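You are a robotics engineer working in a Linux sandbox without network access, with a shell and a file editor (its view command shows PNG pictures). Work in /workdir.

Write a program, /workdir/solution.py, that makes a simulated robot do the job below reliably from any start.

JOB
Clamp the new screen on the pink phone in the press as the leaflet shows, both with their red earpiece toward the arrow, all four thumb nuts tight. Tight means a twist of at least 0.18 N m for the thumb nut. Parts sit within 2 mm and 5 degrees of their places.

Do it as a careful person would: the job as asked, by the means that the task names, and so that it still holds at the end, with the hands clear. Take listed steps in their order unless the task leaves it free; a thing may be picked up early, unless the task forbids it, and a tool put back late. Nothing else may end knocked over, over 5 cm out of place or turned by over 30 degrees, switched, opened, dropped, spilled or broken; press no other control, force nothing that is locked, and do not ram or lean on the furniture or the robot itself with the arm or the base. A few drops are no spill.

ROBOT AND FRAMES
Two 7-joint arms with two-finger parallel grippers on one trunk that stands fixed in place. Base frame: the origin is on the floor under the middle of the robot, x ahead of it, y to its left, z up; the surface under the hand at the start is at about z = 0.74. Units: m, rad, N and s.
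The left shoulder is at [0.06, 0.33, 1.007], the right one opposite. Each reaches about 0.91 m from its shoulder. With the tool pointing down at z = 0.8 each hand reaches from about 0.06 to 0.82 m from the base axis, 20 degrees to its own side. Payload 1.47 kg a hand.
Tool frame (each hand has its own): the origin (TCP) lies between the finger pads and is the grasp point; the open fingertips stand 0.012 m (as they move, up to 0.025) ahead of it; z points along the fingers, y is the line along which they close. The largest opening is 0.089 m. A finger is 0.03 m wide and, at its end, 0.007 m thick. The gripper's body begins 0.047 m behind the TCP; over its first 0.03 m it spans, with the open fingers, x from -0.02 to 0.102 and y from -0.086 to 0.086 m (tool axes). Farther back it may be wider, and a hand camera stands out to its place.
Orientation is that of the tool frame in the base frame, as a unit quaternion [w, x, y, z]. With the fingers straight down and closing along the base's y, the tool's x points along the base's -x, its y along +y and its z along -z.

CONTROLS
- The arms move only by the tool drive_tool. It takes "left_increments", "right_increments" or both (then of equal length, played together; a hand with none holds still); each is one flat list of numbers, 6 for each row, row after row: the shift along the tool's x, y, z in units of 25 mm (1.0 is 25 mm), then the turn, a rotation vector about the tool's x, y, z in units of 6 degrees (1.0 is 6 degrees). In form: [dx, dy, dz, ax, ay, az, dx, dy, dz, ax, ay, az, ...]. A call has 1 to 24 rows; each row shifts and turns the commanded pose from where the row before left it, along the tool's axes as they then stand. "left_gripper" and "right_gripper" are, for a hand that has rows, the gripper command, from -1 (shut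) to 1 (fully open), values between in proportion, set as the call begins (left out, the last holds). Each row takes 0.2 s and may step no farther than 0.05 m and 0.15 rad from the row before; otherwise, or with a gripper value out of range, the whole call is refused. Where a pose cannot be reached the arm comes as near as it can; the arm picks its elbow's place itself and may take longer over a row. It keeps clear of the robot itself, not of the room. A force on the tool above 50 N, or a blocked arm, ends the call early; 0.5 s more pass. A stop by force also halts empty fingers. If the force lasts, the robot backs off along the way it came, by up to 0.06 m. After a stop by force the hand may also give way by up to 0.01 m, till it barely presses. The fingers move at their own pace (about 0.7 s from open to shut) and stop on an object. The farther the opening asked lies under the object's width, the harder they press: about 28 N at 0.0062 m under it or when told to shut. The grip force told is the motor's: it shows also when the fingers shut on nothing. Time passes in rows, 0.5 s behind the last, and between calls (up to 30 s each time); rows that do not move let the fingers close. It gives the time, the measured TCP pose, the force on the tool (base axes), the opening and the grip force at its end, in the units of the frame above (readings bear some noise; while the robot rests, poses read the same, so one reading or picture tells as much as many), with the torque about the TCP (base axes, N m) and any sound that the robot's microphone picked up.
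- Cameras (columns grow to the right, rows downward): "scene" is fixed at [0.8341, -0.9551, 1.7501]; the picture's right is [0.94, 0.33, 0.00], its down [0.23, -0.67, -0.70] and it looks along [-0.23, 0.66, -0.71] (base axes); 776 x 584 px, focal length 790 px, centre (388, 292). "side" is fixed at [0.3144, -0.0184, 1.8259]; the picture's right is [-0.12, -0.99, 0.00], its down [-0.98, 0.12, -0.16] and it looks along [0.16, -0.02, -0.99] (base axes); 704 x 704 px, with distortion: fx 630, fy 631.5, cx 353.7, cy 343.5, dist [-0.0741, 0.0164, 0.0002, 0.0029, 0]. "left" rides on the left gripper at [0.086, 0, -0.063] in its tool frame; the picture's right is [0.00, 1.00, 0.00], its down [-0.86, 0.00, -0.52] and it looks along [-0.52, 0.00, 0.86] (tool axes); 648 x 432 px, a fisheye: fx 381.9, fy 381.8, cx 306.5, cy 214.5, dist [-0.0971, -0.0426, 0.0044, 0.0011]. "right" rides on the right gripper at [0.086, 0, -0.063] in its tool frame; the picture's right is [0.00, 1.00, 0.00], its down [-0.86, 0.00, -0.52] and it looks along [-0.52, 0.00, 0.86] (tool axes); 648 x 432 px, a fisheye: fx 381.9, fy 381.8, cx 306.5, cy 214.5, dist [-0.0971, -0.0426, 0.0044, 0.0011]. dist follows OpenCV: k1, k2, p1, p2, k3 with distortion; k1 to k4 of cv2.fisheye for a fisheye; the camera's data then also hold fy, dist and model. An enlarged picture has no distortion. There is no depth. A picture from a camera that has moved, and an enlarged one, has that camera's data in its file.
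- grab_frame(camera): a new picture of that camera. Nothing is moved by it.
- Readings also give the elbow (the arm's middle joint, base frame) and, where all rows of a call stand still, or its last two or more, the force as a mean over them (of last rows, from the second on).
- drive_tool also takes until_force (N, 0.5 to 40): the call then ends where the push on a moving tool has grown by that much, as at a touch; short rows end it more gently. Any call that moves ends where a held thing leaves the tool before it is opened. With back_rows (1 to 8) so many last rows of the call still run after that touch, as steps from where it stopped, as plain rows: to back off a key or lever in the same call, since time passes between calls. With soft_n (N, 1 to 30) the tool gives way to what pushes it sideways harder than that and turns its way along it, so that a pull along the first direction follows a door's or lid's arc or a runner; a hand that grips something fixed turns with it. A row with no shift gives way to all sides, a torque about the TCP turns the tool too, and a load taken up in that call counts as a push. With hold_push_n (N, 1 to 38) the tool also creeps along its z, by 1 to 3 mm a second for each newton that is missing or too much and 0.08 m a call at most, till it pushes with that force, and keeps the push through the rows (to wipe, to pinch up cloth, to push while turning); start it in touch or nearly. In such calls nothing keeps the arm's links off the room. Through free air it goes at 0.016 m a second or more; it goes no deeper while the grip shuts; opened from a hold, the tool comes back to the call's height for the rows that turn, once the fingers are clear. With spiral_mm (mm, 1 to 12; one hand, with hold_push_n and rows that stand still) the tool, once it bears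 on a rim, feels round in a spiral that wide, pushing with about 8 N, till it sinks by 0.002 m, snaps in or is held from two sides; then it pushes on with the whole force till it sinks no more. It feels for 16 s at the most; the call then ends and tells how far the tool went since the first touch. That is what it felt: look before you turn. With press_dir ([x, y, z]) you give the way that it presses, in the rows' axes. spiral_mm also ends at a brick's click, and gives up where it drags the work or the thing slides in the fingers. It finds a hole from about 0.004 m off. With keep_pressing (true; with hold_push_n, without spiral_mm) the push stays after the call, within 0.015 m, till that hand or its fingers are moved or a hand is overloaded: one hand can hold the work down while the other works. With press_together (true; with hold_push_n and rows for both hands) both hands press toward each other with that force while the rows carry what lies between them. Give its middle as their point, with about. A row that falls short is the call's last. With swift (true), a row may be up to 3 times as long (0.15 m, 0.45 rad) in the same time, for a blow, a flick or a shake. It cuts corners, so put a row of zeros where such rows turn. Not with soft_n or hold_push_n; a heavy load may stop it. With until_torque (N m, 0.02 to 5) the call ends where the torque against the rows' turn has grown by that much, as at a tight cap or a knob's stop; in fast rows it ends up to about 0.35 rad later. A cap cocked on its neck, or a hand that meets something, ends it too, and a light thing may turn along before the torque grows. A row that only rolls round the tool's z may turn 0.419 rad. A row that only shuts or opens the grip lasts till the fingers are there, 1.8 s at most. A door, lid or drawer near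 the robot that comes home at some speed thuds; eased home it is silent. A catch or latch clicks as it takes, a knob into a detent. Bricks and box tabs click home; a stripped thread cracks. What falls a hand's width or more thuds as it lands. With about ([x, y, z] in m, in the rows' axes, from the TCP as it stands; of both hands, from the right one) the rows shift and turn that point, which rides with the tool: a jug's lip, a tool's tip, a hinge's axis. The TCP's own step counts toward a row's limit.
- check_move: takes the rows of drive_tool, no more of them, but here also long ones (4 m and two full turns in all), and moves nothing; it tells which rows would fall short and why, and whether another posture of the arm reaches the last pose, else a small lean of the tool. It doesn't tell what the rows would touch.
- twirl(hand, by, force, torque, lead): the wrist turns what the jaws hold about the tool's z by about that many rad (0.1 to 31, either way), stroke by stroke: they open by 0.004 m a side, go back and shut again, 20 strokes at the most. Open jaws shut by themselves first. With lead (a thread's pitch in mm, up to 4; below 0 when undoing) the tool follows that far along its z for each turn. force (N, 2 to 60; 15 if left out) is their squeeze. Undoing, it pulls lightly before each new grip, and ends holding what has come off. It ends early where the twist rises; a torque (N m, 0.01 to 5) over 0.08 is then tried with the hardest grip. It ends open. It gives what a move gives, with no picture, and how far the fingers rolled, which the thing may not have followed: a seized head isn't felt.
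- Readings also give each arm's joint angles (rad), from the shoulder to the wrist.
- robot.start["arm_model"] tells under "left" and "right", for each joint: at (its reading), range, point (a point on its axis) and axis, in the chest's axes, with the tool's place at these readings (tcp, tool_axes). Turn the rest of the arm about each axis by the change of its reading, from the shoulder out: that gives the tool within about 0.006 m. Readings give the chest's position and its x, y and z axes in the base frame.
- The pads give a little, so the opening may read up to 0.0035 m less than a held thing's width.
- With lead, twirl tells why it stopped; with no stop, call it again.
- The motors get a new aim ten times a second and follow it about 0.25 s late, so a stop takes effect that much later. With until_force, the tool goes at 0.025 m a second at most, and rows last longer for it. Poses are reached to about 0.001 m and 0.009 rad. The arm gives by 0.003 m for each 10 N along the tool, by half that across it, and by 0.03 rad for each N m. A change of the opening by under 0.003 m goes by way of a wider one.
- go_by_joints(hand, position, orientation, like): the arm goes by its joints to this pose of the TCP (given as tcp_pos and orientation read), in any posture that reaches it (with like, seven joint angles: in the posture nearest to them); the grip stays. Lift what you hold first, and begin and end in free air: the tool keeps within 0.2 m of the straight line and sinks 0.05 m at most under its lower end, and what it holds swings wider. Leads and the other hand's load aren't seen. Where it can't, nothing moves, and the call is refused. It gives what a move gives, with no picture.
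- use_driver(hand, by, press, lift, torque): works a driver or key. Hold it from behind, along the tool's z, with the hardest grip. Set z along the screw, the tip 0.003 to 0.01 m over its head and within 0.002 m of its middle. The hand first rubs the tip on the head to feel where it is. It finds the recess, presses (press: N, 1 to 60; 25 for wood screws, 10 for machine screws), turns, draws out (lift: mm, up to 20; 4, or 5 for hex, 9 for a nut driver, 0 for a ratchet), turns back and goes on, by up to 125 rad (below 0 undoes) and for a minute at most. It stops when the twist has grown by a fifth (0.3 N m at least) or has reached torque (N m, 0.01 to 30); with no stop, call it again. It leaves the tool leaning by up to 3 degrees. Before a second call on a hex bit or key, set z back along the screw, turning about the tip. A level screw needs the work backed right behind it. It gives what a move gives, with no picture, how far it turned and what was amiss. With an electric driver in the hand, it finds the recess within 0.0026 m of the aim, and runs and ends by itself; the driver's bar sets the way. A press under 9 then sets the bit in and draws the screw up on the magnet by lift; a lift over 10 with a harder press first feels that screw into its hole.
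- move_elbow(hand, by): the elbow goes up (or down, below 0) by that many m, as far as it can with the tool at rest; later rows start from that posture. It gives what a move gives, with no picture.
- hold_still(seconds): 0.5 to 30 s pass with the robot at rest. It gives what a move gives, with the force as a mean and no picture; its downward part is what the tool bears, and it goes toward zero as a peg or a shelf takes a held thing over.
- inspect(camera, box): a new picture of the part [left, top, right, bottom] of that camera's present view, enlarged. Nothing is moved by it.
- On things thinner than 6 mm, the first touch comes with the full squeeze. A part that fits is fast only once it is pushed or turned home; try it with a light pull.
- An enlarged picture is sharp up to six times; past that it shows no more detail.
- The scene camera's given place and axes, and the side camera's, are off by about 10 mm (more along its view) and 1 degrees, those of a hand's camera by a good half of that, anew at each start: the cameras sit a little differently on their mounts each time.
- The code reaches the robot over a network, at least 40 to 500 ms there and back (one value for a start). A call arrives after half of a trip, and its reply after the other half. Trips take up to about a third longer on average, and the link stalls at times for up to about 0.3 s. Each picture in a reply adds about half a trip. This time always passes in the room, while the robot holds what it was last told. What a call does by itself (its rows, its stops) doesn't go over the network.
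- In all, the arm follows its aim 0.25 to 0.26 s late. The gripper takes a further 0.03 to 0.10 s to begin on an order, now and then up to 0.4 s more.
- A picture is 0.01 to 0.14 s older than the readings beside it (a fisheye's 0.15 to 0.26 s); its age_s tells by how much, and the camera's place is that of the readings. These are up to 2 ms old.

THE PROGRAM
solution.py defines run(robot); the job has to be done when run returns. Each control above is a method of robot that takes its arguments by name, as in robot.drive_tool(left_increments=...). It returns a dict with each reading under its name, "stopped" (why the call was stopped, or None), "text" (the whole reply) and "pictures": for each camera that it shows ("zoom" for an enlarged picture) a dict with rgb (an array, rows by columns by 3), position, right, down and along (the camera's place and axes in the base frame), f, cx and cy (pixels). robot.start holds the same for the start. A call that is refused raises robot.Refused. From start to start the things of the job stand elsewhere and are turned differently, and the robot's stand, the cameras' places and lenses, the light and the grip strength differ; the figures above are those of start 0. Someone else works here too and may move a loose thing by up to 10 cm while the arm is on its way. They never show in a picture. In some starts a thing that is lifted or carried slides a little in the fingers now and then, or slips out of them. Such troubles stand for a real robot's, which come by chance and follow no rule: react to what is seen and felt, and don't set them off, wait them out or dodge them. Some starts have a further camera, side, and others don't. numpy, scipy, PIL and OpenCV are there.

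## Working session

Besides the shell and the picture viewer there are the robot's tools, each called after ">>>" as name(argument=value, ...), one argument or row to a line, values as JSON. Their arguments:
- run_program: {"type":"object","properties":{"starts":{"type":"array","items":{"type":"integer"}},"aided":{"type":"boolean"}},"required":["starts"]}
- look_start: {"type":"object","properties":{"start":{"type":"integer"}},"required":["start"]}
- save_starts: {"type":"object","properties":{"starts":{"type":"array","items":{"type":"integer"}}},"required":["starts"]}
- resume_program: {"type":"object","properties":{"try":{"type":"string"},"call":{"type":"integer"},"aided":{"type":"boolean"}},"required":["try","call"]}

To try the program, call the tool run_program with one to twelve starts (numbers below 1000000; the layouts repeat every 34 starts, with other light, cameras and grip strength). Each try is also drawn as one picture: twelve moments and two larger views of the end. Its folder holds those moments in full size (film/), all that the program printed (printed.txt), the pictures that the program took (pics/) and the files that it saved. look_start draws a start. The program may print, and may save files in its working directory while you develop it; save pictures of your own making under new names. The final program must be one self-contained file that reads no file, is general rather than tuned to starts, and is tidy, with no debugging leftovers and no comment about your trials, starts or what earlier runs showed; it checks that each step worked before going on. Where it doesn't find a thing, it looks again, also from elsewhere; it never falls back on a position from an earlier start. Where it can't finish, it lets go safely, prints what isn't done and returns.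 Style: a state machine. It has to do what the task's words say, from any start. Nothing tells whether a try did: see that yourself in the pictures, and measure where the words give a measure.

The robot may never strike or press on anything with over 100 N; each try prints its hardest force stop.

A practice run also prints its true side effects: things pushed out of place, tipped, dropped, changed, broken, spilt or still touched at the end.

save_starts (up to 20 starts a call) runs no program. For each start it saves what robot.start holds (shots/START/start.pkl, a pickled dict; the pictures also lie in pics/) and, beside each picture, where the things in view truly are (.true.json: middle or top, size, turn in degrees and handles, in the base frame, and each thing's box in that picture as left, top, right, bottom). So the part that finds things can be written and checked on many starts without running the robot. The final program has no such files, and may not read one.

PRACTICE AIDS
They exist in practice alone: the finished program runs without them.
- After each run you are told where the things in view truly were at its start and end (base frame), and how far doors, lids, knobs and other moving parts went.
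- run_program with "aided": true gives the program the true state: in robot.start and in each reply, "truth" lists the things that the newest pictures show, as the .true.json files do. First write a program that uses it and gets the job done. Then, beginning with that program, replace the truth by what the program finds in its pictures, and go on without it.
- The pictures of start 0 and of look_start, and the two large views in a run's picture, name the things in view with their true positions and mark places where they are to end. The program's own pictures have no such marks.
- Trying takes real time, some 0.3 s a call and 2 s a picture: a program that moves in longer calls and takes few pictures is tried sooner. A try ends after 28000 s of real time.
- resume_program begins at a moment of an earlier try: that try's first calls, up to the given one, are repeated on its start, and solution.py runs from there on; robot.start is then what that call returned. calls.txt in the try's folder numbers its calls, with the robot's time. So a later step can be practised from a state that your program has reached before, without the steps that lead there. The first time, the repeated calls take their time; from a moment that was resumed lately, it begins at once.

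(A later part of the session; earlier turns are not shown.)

>>> run_program(
  starts=[9,38,45,10,35,37,39,40,42,41,72,48],
  aided=true,
)

```text
start 9: the program ran to its end; ended at 2027 s after 925 calls; force stops 0; side effects: none; picture: runs/019_start9/film.png
truly, at the start (base frame, m): green silicone pad middle [0.589, 0.37, 0.755], turned -89.0 degrees; open pink phone middle [0.681, 0.374, 0.757], turned -84.0 degrees; new screen middle [0.497, 0.366, 0.754], turned -89.0 degrees; yellow foam pad middle [0.565, -0.085, 0.757], turned -88.0 degrees; pressure plate middle [0.65, -0.298, 0.76], turned 10.0 degrees; thumb nut middle [0.412, -0.242, 0.747], turned 143.0 degrees; thumb nut middle [0.765, 0.112, 0.747], turned -173.0 degrees; thumb nut middle [0.858, -0.223, 0.747], turned 25.0 degrees; thumb nut middle [0.449, -0.087, 0.747], turned -156.0 degrees; square parts board middle [0.65, -0.125, 0.746], turned -90.0 degrees; long parts board middle [0.589, 0.37, 0.746], turned -88.0 degrees
truly, at the end (base frame, m): green silicone pad middle [0.63, 0.145, 0.754], turned 90.0 degrees; open pink phone middle [0.63, 0.145, 0.761], turned -90.0 degrees; new screen middle [0.63, 0.144, 0.766], turned -90.0 degrees; yellow foam pad middle [0.63, 0.145, 0.772], turned -90.0 degrees; pressure plate middle [0.63, 0.145, 0.793], turned -90.0 degrees; thumb nut middle [0.586, 0.093, 0.791], turned -87.0 degrees; thumb nut middle [0.674, 0.197, 0.791], turned -156.0 degrees; thumb nut middle [0.586, 0.197, 0.791], turned 84.0 degrees; thumb nut middle [0.674, 0.093, 0.791], turned -141.0 degrees; long parts board middle [0.589, 0.37, 0.746], turned -88.0 degrees; headphone jack middle [0.552, 0.778, 0.756], turned -91.0 degrees;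 earpiece middle [0.614, 0.778, 0.756], turned -91.0 degrees; fingerprint reader middle [0.676, 0.778, 0.755], turned -92.0 degrees; selfie camera middle [0.738, 0.778, 0.756], turned -91.0 degrees; narrow parts board middle [0.645, 0.84, 0.746], turned -90.0 degrees
SEAT: the green silicone pad has left the fingers
SEAT: the pressure plate has left the fingers
APPROACH: the thumb nut is no longer there
APPROACH: the thumb nut is no longer there
APPROACH: the thumb nut is no longer there
GRASP: the fingers did not close on the thumb nut
APPROACH: the thumb nut is no longer there
APPROACH: the thumb nut is no longer there
APPROACH: the thumb nut is no longer there
APPROACH: the thumb nut is no longer there
thumb nut 1 holds 0.32 N m
thumb nut 2 holds 0.30 N m
thumb nut 3 holds 0.28 N m
thumb nut 4 holds 0.28 N m
the screen is clamped
real 2578s calls 925

start 38: the program ran to its end; ended at 1632 s after 701 calls; force stops 0; side effects: none; picture: runs/019_start38/film.png
truly, at the start (base frame, m): green silicone pad middle [0.599, 0.353, 0.755], turned -74.0 degrees; open pink phone middle [0.687, 0.381, 0.757], turned -68.0 degrees; new screen middle [0.511, 0.326, 0.754], turned -74.0 degrees; yellow foam pad middle [0.535, -0.13, 0.757], turned -88.0 degrees; pressure plate middle [0.672, -0.13, 0.77], turned -87.0 degrees; thumb nut middle [0.735, -0.248, 0.753], turned 170.0 degrees; thumb nut middle [0.47, -0.372, 0.747], turned 153.0 degrees; thumb nut middle [0.876, -0.148, 0.747], turned 89.0 degrees; thumb nut middle [0.763, -0.341, 0.747], turned 156.0 degrees; square parts board middle [0.62, -0.17, 0.746], turned -90.0 degrees; long parts board middle [0.599, 0.353, 0.746], turned -72.0 degrees
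truly, at the end (base frame, m): green silicone pad middle [0.58, 0.095, 0.754], turned -90.0 degrees; open pink phone middle [0.581, 0.095, 0.761], turned -90.0 degrees; new screen middle [0.58, 0.095, 0.766], turned -90.0 degrees; yellow foam pad middle [0.58, 0.095, 0.772], turned -90.0 degrees; pressure plate middle [0.581, 0.095, 0.793], turned -90.0 degrees; thumb nut middle [0.536, 0.147, 0.791], turned -149.0 degrees; thumb nut middle [0.624, 0.043, 0.791], turned -69.0 degrees; thumb nut middle [0.536, 0.043, 0.791], turned 29.0 degrees; thumb nut middle [0.624, 0.147, 0.791], turned -139.0 degrees; long parts board middle [0.599, 0.353, 0.746], turned -72.0 degrees; earpiece middle [0.564, 0.728, 0.756], turned -91.0 degrees; headphone jack middle [0.502, 0.728, 0.756], turned -91.0 degrees; narrow parts board middle [0.595, 0.79, 0.746], turned -90.0 degrees; square parts board middle [0.62, -0.17, 0.746], turned -90.0 degrees
thumb nut 1 holds 0.27 N m
thumb nut 2 holds 0.24 N m
thumb nut 3 holds 0.30 N m
thumb nut 4 holds 0.30 N m
the screen is clamped
real 2166s calls 701

start 45: the program ran to its end; ended at 1879 s after 671 calls; force stops 0; side effects: none; picture: runs/019_start45/film.png
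truly, at the start (base frame, m): green silicone pad middle [0.633, 0.307, 0.755], turned -92.0 degrees; open pink phone middle [0.725, 0.306, 0.757], turned -87.0 degrees; new screen middle [0.541, 0.308, 0.754], turned -92.0 degrees; yellow foam pad middle [0.565, -0.135, 0.757], turned -88.0 degrees; pressure plate middle [0.726, -0.055, 0.769], turned -119.0 degrees; thumb nut middle [0.431, -0.13, 0.747], turned -67.0 degrees; thumb nut middle [0.756, -0.218, 0.753], turned -161.0 degrees; thumb nut middle [0.841, -0.212, 0.747], turned -97.0 degrees; thumb nut middle [0.583, -0.311, 0.751], turned -60.0 degrees; long parts board middle [0.633, 0.307, 0.746], turned -91.0 degrees; square parts board middle [0.65, -0.175, 0.746], turned -90.0 degrees
truly, at the end (base frame, m): green silicone pad middle [0.63, 0.095, 0.754], turned -90.0 degrees; open pink phone middle [0.63, 0.095, 0.761], turned -90.0 degrees; new screen middle [0.63, 0.095, 0.766], turned -90.0 degrees; yellow foam pad middle [0.63, 0.095, 0.772], turned -90.0 degrees; pressure plate middle [0.63, 0.094, 0.793], turned -90.0 degrees; thumb nut middle [0.586, 0.043, 0.791], turned -11.0 degrees; thumb nut middle [0.674, 0.043, 0.791], turned -77.0 degrees; thumb nut middle [0.674, 0.147, 0.791], turned -40.0 degrees; thumb nut middle [0.586, 0.147, 0.791], turned 54.0 degrees; headphone jack middle [0.552, 0.728, 0.756], turned -91.0 degrees; earpiece middle [0.614, 0.728, 0.756], turned -91.0 degrees; long parts board middle [0.633, 0.307, 0.746], turned -91.0 degrees; fingerprint reader middle [0.676, 0.728, 0.755], turned -92.0 degrees; selfie camera middle [0.738, 0.728, 0.756], turned -91.0 degrees; narrow parts board middle [0.645, 0.79, 0.746], turned -90.0 degrees; square parts board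 middle [0.65, -0.175, 0.746], turned -90.0 degrees
thumb nut 1 holds 0.36 N m
thumb nut 2 holds 0.31 N m
thumb nut 3 holds 0.31 N m
thumb nut 4 holds 0.37 N m
the screen is clamped
real 2347s calls 671

start 10: the program ran to its end; ended at 1918 s after 770 calls; force stops 0; side effects: none; picture: runs/019_start10/film.png
truly, at the start (base frame, m): green silicone pad middle [0.551, 0.354, 0.755], turned -93.0 degrees; open pink phone middle [0.643, 0.352, 0.757], turned -87.0 degrees; new screen middle [0.459, 0.356, 0.754], turned -93.0 degrees; yellow foam pad middle [0.498, -0.136, 0.757], turned -85.0 degrees; pressure plate middle [0.616, -0.055, 0.766], turned -5.0 degrees; thumb nut middle [0.527, -0.252, 0.753], turned 145.0 degrees; thumb nut middle [0.41, 0.134, 0.747], turned -106.0 degrees; thumb nut middle [0.689, 0.119, 0.747], turned -28.0 degrees; thumb nut middle [0.779, -0.097, 0.747], turned 82.0 degrees; long parts board middle [0.551, 0.354, 0.746], turned -91.0 degrees; square parts board middle [0.585, -0.171, 0.746], turned -87.0 degrees
truly, at the end (base frame, m): green silicone pad middle [0.58, 0.145, 0.754], turned 90.0 degrees; open pink phone middle [0.58, 0.145, 0.761], turned -90.0 degrees; new screen middle [0.58, 0.144, 0.766], turned -90.0 degrees; yellow foam pad middle [0.58, 0.145, 0.772], turned -90.0 degrees; pressure plate middle [0.581, 0.145, 0.793], turned 90.0 degrees; thumb nut middle [0.536, 0.197, 0.791], turned 131.0 degrees; thumb nut middle [0.624, 0.093, 0.791], turned -166.0 degrees; thumb nut middle [0.624, 0.197, 0.791], turned -4.0 degrees; thumb nut middle [0.536, 0.093, 0.791], turned 135.0 degrees; long parts board middle [0.551, 0.354, 0.746], turned -91.0 degrees; earpiece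 middle [0.564, 0.778, 0.756], turned -91.0 degrees; headphone jack middle [0.502, 0.778, 0.756], turned -91.0 degrees; fingerprint reader middle [0.626, 0.778, 0.755], turned -92.0 degrees; selfie camera middle [0.688, 0.778, 0.756], turned -91.0 degrees; narrow parts board middle [0.595, 0.84, 0.746], turned -90.0 degrees; square parts board middle [0.585, -0.171, 0.746], turned -87.0 degrees
thumb nut 1 holds 0.28 N m
thumb nut 2 holds 0.25 N m
thumb nut 3 holds 0.20 N m
thumb nut 4 holds 0.22 N m
thumb nut 3 holds 0.25 N m
the screen is clamped
real 2453s calls 770

start 35: the program ran to its end; ended at 1607 s after 712 calls; force stops 0; side effects: none; picture: runs/019_start35/film.png
truly, at the start (base frame, m): green silicone pad middle [0.532, 0.27, 0.755], turned -91.0 degrees; open pink phone middle [0.624, 0.271, 0.757], turned -85.0 degrees; new screen middle [0.44, 0.269, 0.754], turned -91.0 degrees; yellow foam pad middle [0.515, -0.185, 0.757], turned -88.0 degrees; pressure plate middle [0.77, -0.262, 0.761], turned 21.0 degrees; thumb nut middle [0.501, 0.078, 0.747], turned 136.0 degrees; thumb nut middle [0.717, -0.093, 0.75], turned 61.0 degrees; thumb nut middle [0.552, -0.389, 0.747], turned 164.0 degrees; thumb nut middle [0.395, -0.053, 0.747], turned -86.0 degrees; square parts board middle [0.6, -0.225, 0.746], turned -90.0 degrees; long parts board middle [0.532, 0.27, 0.746], turned -89.0 degrees
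truly, at the end (base frame, m): green silicone pad middle [0.58, 0.045, 0.754], turned -90.0 degrees; open pink phone middle [0.58, 0.045, 0.761], turned -90.0 degrees; new screen middle [0.581, 0.045, 0.766], turned -90.0 degrees; yellow foam pad middle [0.58, 0.045, 0.772], turned -90.0 degrees; pressure plate middle [0.58, 0.045, 0.793], turned 90.0 degrees; thumb nut middle [0.536, 0.097, 0.791], turned 128.0 degrees; thumb nut middle [0.624, 0.097, 0.791], turned 132.0 degrees; thumb nut middle [0.624, -0.007, 0.791], turned -124.0 degrees; thumb nut middle [0.536, -0.007, 0.791], turned -55.0 degrees; fingerprint reader middle [0.626, 0.678, 0.755], turned -92.0 degrees; selfie camera middle [0.688, 0.678, 0.756], turned -91.0 degrees; narrow parts board middle [0.595, 0.74, 0.746], turned -90.0 degrees; long parts board middle [0.532, 0.27, 0.746], turned -89.0 degrees; square parts board middle [0.6, -0.225, 0.746], turned -90.0 degrees
APPROACH: the thumb nut lies where no grasp fits
thumb nut 1 holds 0.35 N m
thumb nut 2 holds 0.25 N m
thumb nut 3 holds 0.32 N m
thumb nut 4 holds 0.28 N m
the screen is clamped
real 2171s calls 712

start 37: the program ran to its end; ended at 1813 s after 776 calls; force stops 0; side effects: none; picture: runs/019_start37/film.png
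truly, at the start (base frame, m): green silicone pad middle [0.556, 0.259, 0.755], turned -120.0 degrees; open pink phone middle [0.637, 0.215, 0.757], turned -114.0 degrees; new screen middle [0.475, 0.302, 0.754], turned -120.0 degrees; yellow foam pad middle [0.576, -0.225, 0.757], turned -87.0 degrees; pressure plate middle [0.77, -0.363, 0.763], turned -95.0 degrees; thumb nut middle [0.587, -0.131, 0.748], turned 32.0 degrees; thumb nut middle [0.475, -0.152, 0.747], turned -23.0 degrees; thumb nut middle [0.484, -0.224, 0.747], turned 166.0 degrees; thumb nut middle [0.419, -0.334, 0.747], turned -35.0 degrees; long parts board middle [0.556, 0.259, 0.746], turned -118.0 degrees; square parts board middle [0.661, -0.263, 0.746], turned -89.0 degrees
truly, at the end (base frame, m): green silicone pad middle [0.631, -0.005, 0.754], turned 90.0 degrees; open pink phone middle [0.63, -0.005, 0.761], turned -90.0 degrees; new screen middle [0.63, -0.005, 0.766], turned -89.0 degrees; yellow foam pad middle [0.63, -0.005, 0.772], turned -90.0 degrees; pressure plate middle [0.631, -0.005, 0.793], turned -90.0 degrees; thumb nut middle [0.586, -0.057, 0.791], turned -15.0 degrees; thumb nut middle [0.674, 0.047, 0.791], turned -49.0 degrees; thumb nut middle [0.586, 0.047, 0.791], turned -175.0 degrees; thumb nut middle [0.674, -0.057, 0.791], turned 27.0 degrees; earpiece middle [0.614, 0.628, 0.756], turned -91.0 degrees; fingerprint reader middle [0.676, 0.628, 0.755], turned -92.0 degrees; narrow parts board middle [0.645, 0.69, 0.746], turned -90.0 degrees; selfie camera middle [0.738, 0.628, 0.756], turned -91.0 degrees; long parts board middle [0.556, 0.259, 0.746], turned -118.0 degrees; square parts board middle [0.661, -0.263, 0.746], turned -89.0 degrees
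SEAT: the green silicone pad has left the fingers
GRASP: the thumb nut has been moved
START_NUT: the nut has not caught its thread
thumb nut 1 holds 0.38 N m
thumb nut 2 holds 0.35 N m
thumb nut 3 holds 0.29 N m
thumb nut 4 holds 0.33 N m
the screen is clamped
real 2430s calls 776

start 39: the program ran to its end; ended at 1862 s after 825 calls; force stops 0; side effects: none; picture: runs/019_start39/film.png
truly, at the start (base frame, m): green silicone pad middle [0.476, 0.392, 0.755], turned -105.0 degrees; open pink phone middle [0.566, 0.37, 0.757], turned -100.0 degrees; new screen middle [0.387, 0.414, 0.754], turned -105.0 degrees; yellow foam pad middle [0.515, -0.075, 0.757], turned -87.0 degrees; pressure plate middle [0.655, -0.021, 0.77], turned -102.0 degrees; thumb nut middle [0.553, -0.292, 0.747], turned 67.0 degrees; thumb nut middle [0.62, -0.304, 0.747], turned -69.0 degrees; thumb nut middle [0.359, 0.035, 0.747], turned -155.0 degrees; thumb nut middle [0.779, -0.114, 0.747], turned -167.0 degrees; square parts board middle [0.601, -0.114, 0.746], turned -89.0 degrees; headphone jack middle [0.502, 0.778, 0.756], turned -91.0 degrees; earpiece middle [0.564, 0.778, 0.756], turned -91.0 degrees; long parts board middle [0.476, 0.392, 0.746], turned -104.0 degrees; narrow parts board middle [0.595, 0.84, 0.746], turned -90.0 degrees
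truly, at the end (base frame, m): green silicone pad middle [0.58, 0.145, 0.754], turned 91.0 degrees; open pink phone middle [0.58, 0.144, 0.761], turned -90.0 degrees; new screen middle [0.58, 0.145, 0.766], turned -90.0 degrees; yellow foam pad middle [0.581, 0.144, 0.772], turned -90.0 degrees; pressure plate middle [0.58, 0.145, 0.793], turned -90.0 degrees; thumb nut middle [0.536, 0.197, 0.791], turned 155.0 degrees; thumb nut middle [0.536, 0.093, 0.791], turned -133.0 degrees; thumb nut middle [0.624, 0.197, 0.791], turned -139.0 degrees; long parts board middle [0.476, 0.392, 0.746], turned -104.0 degrees; narrow parts board middle [0.595, 0.84, 0.746], turned -90.0 degrees; leaflet middle [0.861, 0.204, 0.873], turned -94.0 degrees
CALIBRATE: the views of the press do not agree
SEAT: the pink phone has left the fingers
GRASP: the fingers did not close on the thumb nut
thumb nut 1 holds 0.23 N m
thumb nut 2 holds 0.25 N m
thumb nut 3 holds 0.27 N m
thumb nut 4 holds 0.26 N m
the screen is clamped
real 2511s calls 825

start 40: the program ran to its end; ended at 2035 s after 898 calls; force stops 0; side effects: none; picture: runs/019_start40/film.png
truly, at the start (base frame, m): green silicone pad middle [0.64, 0.328, 0.755], turned -88.0 degrees; open pink phone middle [0.732, 0.333, 0.757], turned -83.0 degrees; new screen middle [0.548, 0.323, 0.754], turned -88.0 degrees; yellow foam pad middle [0.627, -0.066, 0.757], turned -90.0 degrees; pressure plate middle [0.523, 0.118, 0.757], turned -104.0 degrees; thumb nut middle [0.63, -0.238, 0.751], turned -155.0 degrees; thumb nut middle [0.769, 0.02, 0.751], turned -140.0 degrees; thumb nut middle [0.483, -0.094, 0.747], turned -126.0 degrees; thumb nut middle [0.696, -0.068, 0.753], turned -178.0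 degrees; long parts board middle [0.64, 0.328, 0.746], turned -87.0 degrees; square parts board middle [0.711, -0.109, 0.746], turned -92.0 degrees
truly, at the end (base frame, m): green silicone pad middle [0.68, 0.145, 0.754], turned -90.0 degrees; open pink phone middle [0.681, 0.145, 0.761], turned -90.0 degrees; new screen middle [0.681, 0.145, 0.766], turned -90.0 degrees; yellow foam pad middle [0.68, 0.145, 0.772], turned -90.0 degrees; pressure plate middle [0.68, 0.145, 0.793], turned -90.0 degrees; thumb nut middle [0.636, 0.197, 0.791], turned -27.0 degrees; thumb nut middle [0.724, 0.197, 0.791], turned 160.0 degrees; thumb nut middle [0.636, 0.093, 0.791], turned -36.0 degrees; thumb nut middle [0.724, 0.093, 0.791], turned -151.0 degrees; long parts board middle [0.64, 0.328, 0.746], turned -87.0 degrees; headphone jack middle [0.602, 0.778, 0.756], turned -91.0 degrees; earpiece middle [0.664, 0.778, 0.756], turned -91.0 degrees; fingerprint reader middle [0.726, 0.778, 0.755], turned -92.0 degrees; selfie camera middle [0.788, 0.778, 0.756], turned -91.0 degrees; narrow parts board middle [0.695, 0.84, 0.746], turned -90.0 degrees
SEAT: the thumb nut has left the fingers
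GRASP: the thumb nut has left the fingers
SEAT: the left arm cannot follow its way
SEAT: the left arm cannot follow its way
SEAT: the left arm cannot follow its way
SEAT: the left arm cannot follow its way
RECOVER: it found no way there; nothing moved
SEAT: the left arm cannot follow its way
SET_ASIDE: the left arm cannot follow its way
APPROACH: the thumb nut is no longer there
thumb nut 1 holds 0.34 N m
thumb nut 2 holds 0.26 N m
thumb nut 3 holds 0.28 N m
thumb nut 4 holds 0.26 N m
the screen is clamped
real 2691s calls 898

start 42: the program ran to its end; ended at 1573 s after 660 calls; force stops 0; side effects: none; picture: runs/019_start42/film.png
truly, at the start (base frame, m): green silicone pad middle [0.61, 0.274, 0.755], turned -90.0 degrees; open pink phone middle [0.701, 0.277, 0.757], turned -85.0 degrees; new screen middle [0.518, 0.272, 0.754], turned -90.0 degrees; yellow foam pad middle [0.515, -0.185, 0.757], turned -88.0 degrees; pressure plate middle [0.693, -0.065, 0.766], turned -83.0 degrees; thumb nut middle [0.529, -0.386, 0.747], turned 74.0 degrees; thumb nut middle [0.791, -0.213, 0.747], turned -106.0 degrees; thumb nut middle [0.857, -0.236, 0.747], turned 174.0 degrees; thumb nut middle [0.565, -0.066, 0.75], turned -159.0 degrees; long parts board middle [0.61, 0.274, 0.746], turned -89.0 degrees; square parts board middle [0.6, -0.225, 0.746], turned -90.0 degrees
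truly, at the end (base frame, m): green silicone pad middle [0.58, 0.045, 0.754], turned -90.0 degrees; open pink phone middle [0.58, 0.045, 0.761], turned -90.0 degrees; new screen middle [0.58, 0.045, 0.766], turned -90.0 degrees; yellow foam pad middle [0.581, 0.045, 0.772], turned -90.0 degrees; pressure plate middle [0.581, 0.045, 0.793], turned -90.0 degrees; thumb nut middle [0.536, 0.097, 0.791], turned 100.0 degrees; thumb nut middle [0.624, -0.007, 0.791], turned 76.0 degrees; thumb nut middle [0.624, 0.097, 0.791], turned -161.0 degrees; thumb nut middle [0.536, -0.007, 0.791], turned -129.0 degrees; narrow parts board middle [0.595, 0.74, 0.746], turned -90.0 degrees; long parts board middle [0.61, 0.274, 0.746], turned -89.0 degrees; square parts board middle [0.6, -0.225, 0.746], turned -90.0 degrees
thumb nut 1 holds 0.29 N m
thumb nut 2 holds 0.28 N m
thumb nut 3 holds 0.30 N m
thumb nut 4 holds 0.29 N m
the screen is clamped
real 2182s calls 660

start 41: the program ran to its end; ended at 1694 s after 713 calls; force stops 0; side effects: none; picture: runs/019_start41/film.png
truly, at the start (base frame, m): green silicone pad middle [0.643, 0.371, 0.755], turned -82.0 degrees; open pink phone middle [0.734, 0.386, 0.757], turned -77.0 degrees; new screen middle [0.552, 0.356, 0.754], turned -82.0 degrees; yellow foam pad middle [0.587, -0.073, 0.757], turned -79.0 degrees; pressure plate middle [0.624, -0.216, 0.763], turned -170.0 degrees; thumb nut middle [0.56, 0.122, 0.747], turned 26.0 degrees; thumb nut middle [0.781, -0.262, 0.747], turned 7.0 degrees; thumb nut middle [0.744, -0.15, 0.753], turned -53.0 degrees; thumb nut middle [0.697, -0.346, 0.747], turned -178.0 degrees; long parts board middle [0.643, 0.371, 0.746], turned -81.0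 degrees
truly, at the end (base frame, m): green silicone pad middle [0.68, 0.145, 0.754], turned -90.0 degrees; open pink phone middle [0.68, 0.145, 0.761], turned -90.0 degrees; new screen middle [0.68, 0.145, 0.766], turned -90.0 degrees; yellow foam pad middle [0.68, 0.145, 0.772], turned -90.0 degrees; pressure plate middle [0.68, 0.145, 0.793], turned 90.0 degrees; thumb nut middle [0.724, 0.197, 0.791], turned 76.0 degrees; thumb nut middle [0.636, 0.197, 0.791], turned 61.0 degrees; thumb nut middle [0.724, 0.093, 0.791], turned -5.0 degrees; thumb nut middle [0.636, 0.093, 0.791], turned -73.0 degrees; long parts board middle [0.643, 0.371, 0.746], turned -81.0 degrees; narrow parts board middle [0.695, 0.84, 0.746], turned -90.0 degrees
thumb nut 1 holds 0.30 N m
thumb nut 2 holds 0.23 N m
thumb nut 3 holds 0.21 N m
thumb nut 4 holds 0.30 N m
the screen is clamped
real 2152s calls 713

start 72: the program ran to its end; ended at 1848 s after 709 calls; force stops 0; side effects: none; picture: runs/019_start72/film.png
truly, at the start (base frame, m): green silicone pad middle [0.599, 0.353, 0.755], turned -74.0 degrees; open pink phone middle [0.687, 0.381, 0.757], turned -68.0 degrees; new screen middle [0.511, 0.326, 0.754], turned -74.0 degrees; yellow foam pad middle [0.535, -0.13, 0.757], turned -88.0 degrees; pressure plate middle [0.672, -0.13, 0.77], turned -87.0 degrees; thumb nut middle [0.735, -0.248, 0.753], turned 170.0 degrees; thumb nut middle [0.47, -0.372, 0.747], turned 153.0 degrees; thumb nut middle [0.876, -0.148, 0.747], turned 89.0 degrees; thumb nut middle [0.763, -0.341, 0.747], turned 156.0 degrees; square parts board middle [0.62, -0.17, 0.746], turned -90.0 degrees; long parts board middle [0.599, 0.353, 0.746], turned -72.0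 degrees
truly, at the end (base frame, m): green silicone pad middle [0.58, 0.095, 0.754], turned -90.0 degrees; open pink phone middle [0.58, 0.095, 0.761], turned -90.0 degrees; new screen middle [0.58, 0.095, 0.766], turned -90.0 degrees; yellow foam pad middle [0.581, 0.095, 0.772], turned -90.0 degrees; pressure plate middle [0.581, 0.095, 0.793], turned -90.0 degrees; thumb nut middle [0.624, 0.043, 0.791], turned -77.0 degrees; thumb nut middle [0.536, 0.147, 0.791], turned 166.0 degrees; thumb nut middle [0.536, 0.043, 0.791], turned 51.0 degrees; thumb nut middle [0.624, 0.147, 0.791], turned -110.0 degrees; long parts board middle [0.599, 0.353, 0.746], turned -72.0 degrees; fingerprint reader middle [0.626, 0.728, 0.755], turned -92.0 degrees; selfie camera middle [0.688, 0.728, 0.756], turned -91.0 degrees; narrow parts board middle [0.595, 0.79, 0.746], turned -90.0 degrees; square parts board middle [0.62, -0.17, 0.746], turned -90.0 degrees
SEAT: the green silicone pad has left the fingers
SET_ASIDE: the pink phone has left the fingers
thumb nut 1 holds 0.32 N m
thumb nut 2 holds 0.29 N m
thumb nut 3 holds 0.32 N m
thumb nut 4 holds 0.29 N m
the screen is clamped
real 2278s calls 709

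start 48: the program ran to its end; ended at 1807 s after 781 calls; force stops 0; side effects: none; picture: runs/019_start48/film.png
truly, at the start (base frame, m): green silicone pad middle [0.637, 0.381, 0.755], turned -93.0 degrees; open pink phone middle [0.729, 0.378, 0.757], turned -88.0 degrees; new screen middle [0.545, 0.383, 0.754], turned -93.0 degrees; yellow foam pad middle [0.583, -0.092, 0.757], turned -94.0 degrees; pressure plate middle [0.719, -0.107, 0.77], turned -93.0 degrees; thumb nut middle [0.441, -0.042, 0.747], turned -49.0 degrees; thumb nut middle [0.774, 0.057, 0.747], turned 175.0 degrees; thumb nut middle [0.495, -0.205, 0.747], turned -24.0 degrees; thumb nut middle [0.631, 0.021, 0.747], turned 121.0 degrees; square parts board middle [0.663, -0.141, 0.746], turned -96.0 degrees; long parts board middle [0.637, 0.381, 0.746], turned -92.0 degrees
truly, at the end (base frame, m): green silicone pad middle [0.631, 0.145, 0.754], turned 90.0 degrees; open pink phone middle [0.63, 0.145, 0.761], turned -90.0 degrees; new screen middle [0.631, 0.145, 0.766], turned -90.0 degrees; yellow foam pad middle [0.63, 0.145, 0.772], turned -90.0 degrees; pressure plate middle [0.629, 0.145, 0.793], turned -90.0 degrees; thumb nut middle [0.586, 0.197, 0.791], turned 13.0 degrees; thumb nut middle [0.674, 0.093, 0.791], turned -158.0 degrees; thumb nut middle [0.674, 0.197, 0.791], turned 9.0 degrees; thumb nut middle [0.586, 0.093, 0.791], turned 151.0 degrees; long parts board middle [0.637, 0.381, 0.746], turned -92.0 degrees; headphone jack middle [0.552, 0.778, 0.756], turned -91.0 degrees; earpiece middle [0.614, 0.778, 0.756], turned -91.0 degrees; fingerprint reader middle [0.676, 0.778, 0.755], turned -92.0 degrees; narrow parts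 board middle [0.645, 0.84, 0.746], turned -90.0 degrees; square parts board middle [0.663, -0.141, 0.746], turned -96.0 degrees
SEAT: the thumb nut has left the fingers
thumb nut 1 holds 0.21 N m
thumb nut 2 holds 0.22 N m
thumb nut 3 holds 0.19 N m
thumb nut 4 holds 0.20 N m
thumb nut 3 holds 0.25 N m
the screen is clamped
real 2337s calls 781
```

```bash
cd /workdir; cp -r src src_v4; for s in 9 38 45 10 35 37 39 40 42 41 72 48; do echo "== $s"; grep "AUDIT nut" runs/019_start$s/trace.txt | sed -E 's/\([0-9]+\)//g' | awk '{printf "%s g%s %s->%s [%s %s %s %s] ; ", $3,$5,$7,$9,$(NF-3),$(NF-2),$(NF-1),$NF}'; echo; grep "AUDIT \(one\|big\)" runs/019_start$s/trace.txt | sed -E 's/\([0-9]+\)//g' | cut -c10-; done
```

```text
== 9
0 g27.8 85.0->84.0 [-0.03 0.23 0.24 0.15] ; 1 g28.0 -140.0->-141.0 [0.00 0.20 0.29 0.40] ; 2 g27.9 -156.0->-156.0 [-0.04 0.22 0.16 0.41] ; 3 g28.2 -84.0->-85.0 [| 0.32 0.25 0.22] ; 
one row yaw -86.0 | 0.28 0.14 0.21 0.19 0.13 0.08 0.05 -0.00 -0.04 -0.10 -0.07 0.18 0.38 0.35 0.29 0.33 0.24
big row yaw -87.0 | 0.20 0.12 0.03 -0.10 -0.11 0.34 0.34 0.35
== 38
0 g25.0 -148.0->-149.0 [0.04 0.05 0.36 0.30] ; 1 g24.5 -68.0->-69.0 [0.07 0.11 0.28 0.26] ; 2 g25.2 -139.0->-139.0 [0.01 0.11 0.30 0.33] ; 3 g24.5 33.0->32.0 [0.02 0.20 0.27 0.37] ; 
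one row yaw 30.0 | 0.39 0.29 0.25 0.27 0.19 0.20 0.11 0.08 0.11 0.07 0.06 0.00 -0.07 -0.12 0.10 0.35 0.35
big row yaw 30.0 | 0.27 0.16 0.18 0.10 0.04 -0.03 0.06 0.33
== 45
0 g28.3 55.0->54.0 [| 0.34 0.19 0.14] ; 1 g27.4 -76.0->-77.0 [0.07 0.21 0.18 0.21] ; 2 g27.9 -38.0->-40.0 [| 0.41 0.39 0.29] ; 3 g28.1 -7.0->-8.0 [| 0.29 0.20 0.36] ; 
one row yaw -10.0 | 0.43 0.27 0.30 0.24 0.22 0.22 0.16 0.12 0.15 0.09 0.06 0.03 -0.07 -0.11 0.16 0.35 0.40
big row yaw -11.0 | 0.28 0.26 0.15 0.12 0.05 -0.02 0.14 0.41
== 10
0 g19.5 131.0->130.0 [0.02 0.19 0.19 0.20] ; 1 g20.0 -165.0->-166.0 [0.16 0.17 0.22 0.23] ; 2 g19.9 -4.0->-4.0 [-0.06 0.15 0.28 0.19] ; 3 g19.4 139.0->137.0 [0.13 0.19 0.18 0.19] ; 
one row yaw 136.0 | 0.22 0.19 0.19 0.19 0.13 0.13 0.12 0.05 0.08 0.04 -0.02 0.00 -0.07 -0.03 0.25 0.27 0.27
big row yaw 135.0 | 0.18 0.15 0.06 0.03 -0.00 -0.05 0.25 0.24
== 35
0 g28.4 129.0->128.0 [0.01 0.08 0.21 0.33] ; 1 g27.6 -123.0->-124.0 [-0.08 0.10 0.19 0.37] ; 2 g27.7 134.0->132.0 [| 0.19 0.14 0.31] ; 3 g28.0 -52.0->-53.0 [| 0.28 0.18 0.19] ; 
one row yaw -55.0 | 0.27 0.26 0.23 0.14 0.16 0.14 0.09 0.05 0.03 -0.02 -0.07 0.06 0.32 0.41 0.38 0.27 0.26
big row yaw -55.0 | 0.23 0.17 0.08 0.05 -0.15 0.29 0.32 0.27
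== 37
0 g27.4 -174.0->-175.0 [0.18 0.21 0.11 0.25] ; 1 g27.8 29.0->27.0 [0.16 0.19 0.17 0.24] ; 2 g27.9 -48.0->-49.0 [| 0.18 0.35 0.32] ; 3 g28.0 -11.0->-13.0 [| 0.25 0.32 0.30] ; 
one row yaw -14.0 | 0.31 0.31 0.27 0.22 0.19 0.14 0.12 0.08 0.06 0.01 0.01 -0.11 -0.03 0.25 0.36 0.35 0.35
big row yaw -15.0 | 0.14 0.24 0.13 0.07 0.01 -0.12 0.40 0.30
== 39
0 g23.7 156.0->155.0 [-0.08 0.13 0.28 0.39] ; 1 g24.4 -4.0->-5.0 [-0.02 0.09 0.18 0.31] ; 2 g23.6 -138.0->-139.0 [0.09 0.26 0.18 0.32] ; 3 g23.6 -130.0->-131.0 [0.19 0.14 0.22 0.21] ; 
one row yaw -132.0 | 0.20 0.12 0.05 0.02 0.02 -0.01 -0.01 -0.06 -0.15 0.14 0.31 0.30 0.28 0.25 0.22 0.19 0.20
big row yaw -133.0 | 0.13 0.04 -0.06 -0.07 0.39 0.22 0.16 0.16
== 40
0 g26.1 -27.0->-27.0 [| 0.16 0.15 0.29] ; 1 g26.2 -149.0->-151.0 [0.07 0.11 0.28 0.26] ; 2 g26.1 162.0->160.0 [0.05 0.16 0.33 0.34] ; 3 g26.3 -33.0->-34.0 [| 0.15 0.28 0.13] ; 
one row yaw -35.0 | 0.20 0.19 0.21 0.12 0.02 0.08 0.01 -0.01 -0.13 0.10 0.15 0.35 0.37 0.28 0.26 0.28 0.23
big row yaw -36.0 | 0.12 0.06 -0.02 -0.06 0.29 0.33 0.27 0.23
== 42
0 g27.9 100.0->100.0 [0.05 0.02 0.27 0.30] ; 1 g27.9 77.0->76.0 [0.06 0.20 0.21 0.33] ; 2 g27.7 -160.0->-161.0 [| 0.30 0.26 0.24] ; 3 g27.6 -124.0->-126.0 [| 0.32 0.30 0.27] ; 
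one row yaw -128.0 | 0.41 0.25 0.31 0.15 0.23 0.21 0.19 0.15 0.07 0.09 0.04 0.02 -0.06 -0.12 0.13 0.30 0.43
big row yaw -129.0 | 0.36 0.25 0.14 0.08 0.04 -0.04 0.04 0.39
== 41
0 g21.6 61.0->61.0 [| 0.24 0.30 0.24] ; 1 g22.0 -4.0->-5.0 [0.06 0.16 0.20 0.23] ; 2 g21.1 77.0->76.0 [0.12 0.19 0.20 0.20] ; 3 g21.9 -69.0->-70.0 [0.11 0.21 0.16 0.22] ; 
one row yaw -72.0 | 0.27 0.19 0.22 0.20 0.16 0.11 0.15 0.14 0.07 0.05 0.01 -0.03 -0.02 0.18 0.32 0.28 0.28
big row yaw -73.0 | 0.24 0.21 0.15 0.12 0.03 -0.04 0.33 0.35
== 72
0 g27.9 167.0->166.0 [-0.16 0.07 0.31 0.36] ; 1 g28.0 -77.0->-77.0 [| 0.29 0.10 0.18] ; 2 g28.1 -109.0->-110.0 [0.04 0.14 0.32 0.23] ; 3 g27.7 58.0->57.0 [-0.10 0.08 0.29 0.30] ; 
one row yaw 52.0 | 0.38 0.53 0.36 0.36 0.36 0.30 0.28 0.27 0.25 0.20 0.11 0.09 0.10 0.05 -0.04 -0.05 0.22
big row yaw 51.0 | 0.43 0.34 0.31 0.22 0.15 0.09 0.00 0.19
== 48
0 g19.7 14.0->13.0 [| 0.18 0.19 0.26] ; 1 g19.8 -157.0->-158.0 [0.05 0.15 0.25 0.23] ; 2 g20.0 9.0->9.0 [| 0.14 0.33 0.24] ; 3 g20.4 153.0->153.0 [0.13 0.16 0.26 0.21] ; 
one row yaw 151.0 | 0.26 0.21 0.22 0.21 0.15 0.14 0.09 0.08 0.02 -0.00 -0.00 -0.07 -0.05 0.03 0.19 0.29 0.26
big row yaw 151.0 | 0.21 0.10 0.11 0.03 -0.07 -0.09 0.14 0.17
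```

```bash
cd /workdir; n=$(grep -n "no longer there" runs/019_start9/trace.txt | head -1 | cut -d: -f1); sed -n "$((n-5)),\$p" runs/019_start9/trace.txt | grep -v "settle\|twirl\|step T\|AUDIT\|hold_push\|TOUCH\|tool \[\|lower\|START_NUT\|RUN_DOWN\|RECOVER\|FIND\|miss" | cut -c1-190 | head -90
```

```text
[c307 630s/447s] NEXT_PART pressure plate right
   found [232. 386. 743.] y0.0 t0.0
[c307 631s/447s] APPROACH thumb nut right
   measure #71 [310.07 420.66 795.46] y-4.7 t6.1 share 0.60 7s err [-138.47  507.01   55.92] truth y-156.0 t0 
APPROACH: the thumb nut is no longer there
   found [236. 442. 743.] y0.0 t0.0
[c317 670s/471s] APPROACH thumb nut left
   measure #74 [304.37 479.24 790.62] y-174.7 t38.6 share 0.72 7s err [-149.31  566.24   49.49] truth y-156.0 t0 
   measure #78 [448.87 -86.12 739.33] y10.1 t2.5 share 0.91 1s err [ 0.1   0.65 -0.18] truth y-156.0 t0 
   grasp left [449.53 -86.82 768.91] y-50.0 t180.0 lean 0 hold [ 0.   -0.   19.08] lean 0 stretch 0.495
[c334 725s/506s] GRASP thumb nut left
[c345 739s/523s] CARRY thumb nut left
   measure #80 [450.11 -86.93 764.46] y29.6 t0.6 share 0.86 1s err [ 0.03  0.04 -0.04] truth y-163.0 t1 hold [ 0.5  -0.19 19.34] lean -0
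[c347 743s/524s] SEAT thumb nut left
   measure #81 [673.76  95.13 799.34] y143.6 t1.2 share 0.80 6s err [-0.09  0.18 -0.16] truth y-102.0 t1 hold [ 0.73 -0.03 19.16] lean 1
   measure #82 [674.63  92.08 791.05] y94.4 t0.9 share 0.85 1s err [ 0.7  -0.01  0.55] truth y-155.0 t0 hold [ 1.52 -0.08 18.36] lean 1
[c372 915s/680s] CHECK thumb nut left
   measure #83 [673.82  93.28 784.11] y91.6 t1.8 share 0.89 2s err [-0.12  0.05 -0.4 ] truth y133.0 t0 
the thumb nut is in place
[c374 920s/681s] NEXT_PART thumb nut left
   found [ 418. -234.  743.] y0.0 t0.0
[c374 920s/681s] APPROACH thumb nut left
   measure #85 [ 412.62 -241.8   740.03] y7.1 t0.5 share 0.87 1s err [0.69 0.23 0.53] truth y143.0 t0 
   grasp right [ 416.66 -241.07  768.24] y10.0 t168.0 lean -12 hold [-0.    0.   19.08] lean -12 stretch 0.345
[c380 945s/696s] GRASP thumb nut right
[c389 962s/715s] CARRY thumb nut right
   measure #87 [ 419.26 -239.69  776.16] y6.9 t0.4 share 0.91 1s err [2.22 0.28 0.66] truth y143.0 t0 hold [ 1.28  0.2  17.56] lean -12
[c391 966s/716s] SEAT thumb nut right
   measure #88 [587.43  92.84 803.76] y76.3 t1.5 share 0.93 1s err [-0.66  2.01  1.26] truth y-104.0 t0 hold [ 1.32  0.14 17.45] lean -11
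   measure #89 [584.23  93.43 793.36] y137.0 t0.2 share 0.88 2s err [-1.76  0.46  0.86] truth y-55.0 t0 hold [ 2.94  0.17 17.09] lean -11
   measure #90 [584.25  94.43 794.13] y121.5 t1.6 share 0.85 4s err [-2.97  1.43  1.63] truth y-78.0 t1 hold [ 5.23  0.21 16.09] lean -9
   measure #91 [584.57  94.02 794.61] y136.3 t1.1 share 0.87 2s err [-3.33  1.92  2.11] truth y-79.0 t1 hold [ 5.88  0.2  15.86] lean -10
[c435 1199s/916s] CHECK thumb nut right
   measure #92 [586.34  93.32 783.88] y117.9 t1.2 share 0.91 1s err [ 0.25  0.2  -0.62] truth y120.0 t0 
the thumb nut is in place
[c437 1203s/917s] NEXT_PART thumb nut right
   found [764. 104. 743.] y0.0 t0.0
[c437 1204s/917s] APPROACH thumb nut right
   measure #94 [764.37 112.08 737.63] y6.3 t0.0 share 0.86 1s err [-0.63  0.08 -1.87] truth y-173.0 t0 
   grasp left [761.01 113.29 768.17] y-20.0 t168.0 lean 12 hold [-0.    0.   19.08] lean 12 stretch 0.608
[c443 1223s/932s] GRASP thumb nut left
[c452 1239s/948s] CARRY thumb nut left
   measure #96 [758.08 114.43 774.89] y20.3 t1.3 share 0.78 4s err [-0.75  0.46 -1.61] truth y-179.0 t0 hold [-1.23 -0.09 20.5 ] lean 13
[c454 1247s/949s] SEAT thumb nut left
   measure #97 [675.06 197.17 802.7 ] y82.4 t2.0 share 0.75 5s err [ 0.24 -0.01 -0.8 ] truth y-139.0 t2 hold [-0.55 -0.1  20.11] lean 14
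   measure #98 [673.66 196.63 792.72] y77.3 t1.6 share 0.80 3s err [-0.29 -0.17 -0.79] truth y-162.0 t3 hold [-0.51 -0.18 20.07] lean 15
[c481 1399s/1092s] CHECK thumb nut left
   measure #99 [674.11 196.93 785.67] y49.4 t0.7 share 0.98 1s err [ 0.02 -0.11  0.17] truth y-2.0 t0 
the thumb nut is in place
[c483 1402s/1093s] NEXT_PART thumb nut left
   found [236. 442. 743.] y0.0 t0.0
[c483 1402s/1093s] APPROACH thumb nut left
   measure #101 [321.42 495.47 815.49] y-0.8 t12.3 share 0.75 6s err [-352.67  300.06   29.82] truth y-2.0 t0 
   measure #103 [356.51 518.35 839.32] y-100.3 t96.0 share 0.19 9s err [-323.86  325.24   45.54] truth y-2.0 t0 
APPROACH: the thumb nut is no longer there
   found [236. 442. 743.] y0.0 t0.0
[c496 1457s/1130s] APPROACH thumb nut left
   measure #106 [325.86 498.64 819.41] y-2.8 t19.7 share 0.88 1s err [-348.69  304.11   33.47] truth y-2.0 t0 
   measure #109 [615.17 128.58 893.45] y-2.9 t28.6 share 0.82 6s err [ 25.64  34.92 108.04] truth y120.0 t0 
   measure #111 [595.5  103.9  951.58] y-112.2 t97.1 share 0.51 7s err [ 16.94  10.94 158.65] truth y120.0 t0 
APPROACH: the thumb nut is no longer there
   found [236. 442. 743.] y0.0 t0.0
[c518 1542s/1184s] APPROACH thumb nut left
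   measure #114 [312.44 487.72 811.46] y141.1 t154.7 share 0.74 5s err [-358.35  290.64   11.68] truth y-2.0 t0 
   measure #116 [329.59 491.01 814.63] y-166.6 t177.4 share 0.78 9s err [-344.07  294.05   14.13] truth y-2.0 t0 
   grasp left [345.55 496.71 814.68] y20.0 t120.0 lean -60 hold [ 0.   -0.   19.08] lean 120 stretch 0.504
[c528 1586s/1205s] GRASP thumb nut left
GRASP: the fingers did not close on the thumb nut
   found [236. 442. 743.] y0.0 t0.0
[c544 1615s/1237s] APPROACH thumb nut left
   measure #120 [328.18 497.93 818.06] y3.4 t16.9 share 0.86 1s err [-346.1   303.08   32.24] truth y-2.0 t0 
   measure #122 [344.02 523.19 858.8 ] y179.9 t147.0 share 0.55 4s err [-325.89  326.16   59.51] truth y-2.0 t0 
APPROACH: the thumb nut is no longer there
   found [252. 504. 743.] y0.0 t0.0
[c557 1651s/1262s] APPROACH thumb nut left
   measure #125 [245.32 504.   760.33] y-178.5 t135.2 share 0.37 4s err [-423.39  307.    -37.99] truth y-2.0 t0 
APPROACH: the thumb nut is no longer there
   found [236. 442. 743.] y0.0 t0.0
[c566 1668s/1275s] APPROACH thumb nut left
   measure #128 [294.04 483.75 805.68] y-134.8 t143.6 share 0.90 5s err [-375.54  286.23    6.64] truth y-2.0 t0 
   measure #130 [255.85 482.05 804.65] y-149.4 t175.8 share 0.64 6s err [-417.6   285.08    4.17] truth y-2.0 t0 
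   measure #132 [302.23 507.96 806.06] y141.6 t176.2 share 0.60 5s err [-371.36  311.23    5.57] truth y-2.0 t0 
APPROACH: the thumb nut is no longer there
   found [236. 442. 743.] y0.0 t0.0
[c585 1722s/1315s] APPROACH thumb nut left
   measure #135 [324.11 497.94 814.3 ] y1.5 t7.2 share 0.96 1s err [-349.89  301.88   28.74] truth y-2.0 t0 
   measure #137 [385.31 550.25 856.22] y-159.5 t38.6 share 0.68 6s err [-293.37  353.22   69.09] truth y-2.0 t0 
   measure #140 [640.38 225.76 761.31] y153.5 t98.5 share 0.49 5s err [-27.47  32.9  -32.8 ] truth y-2.0 t0 
APPROACH: the thumb nut is no longer there
   found [ 836. -176.  743.] y0.0 t0.0
```

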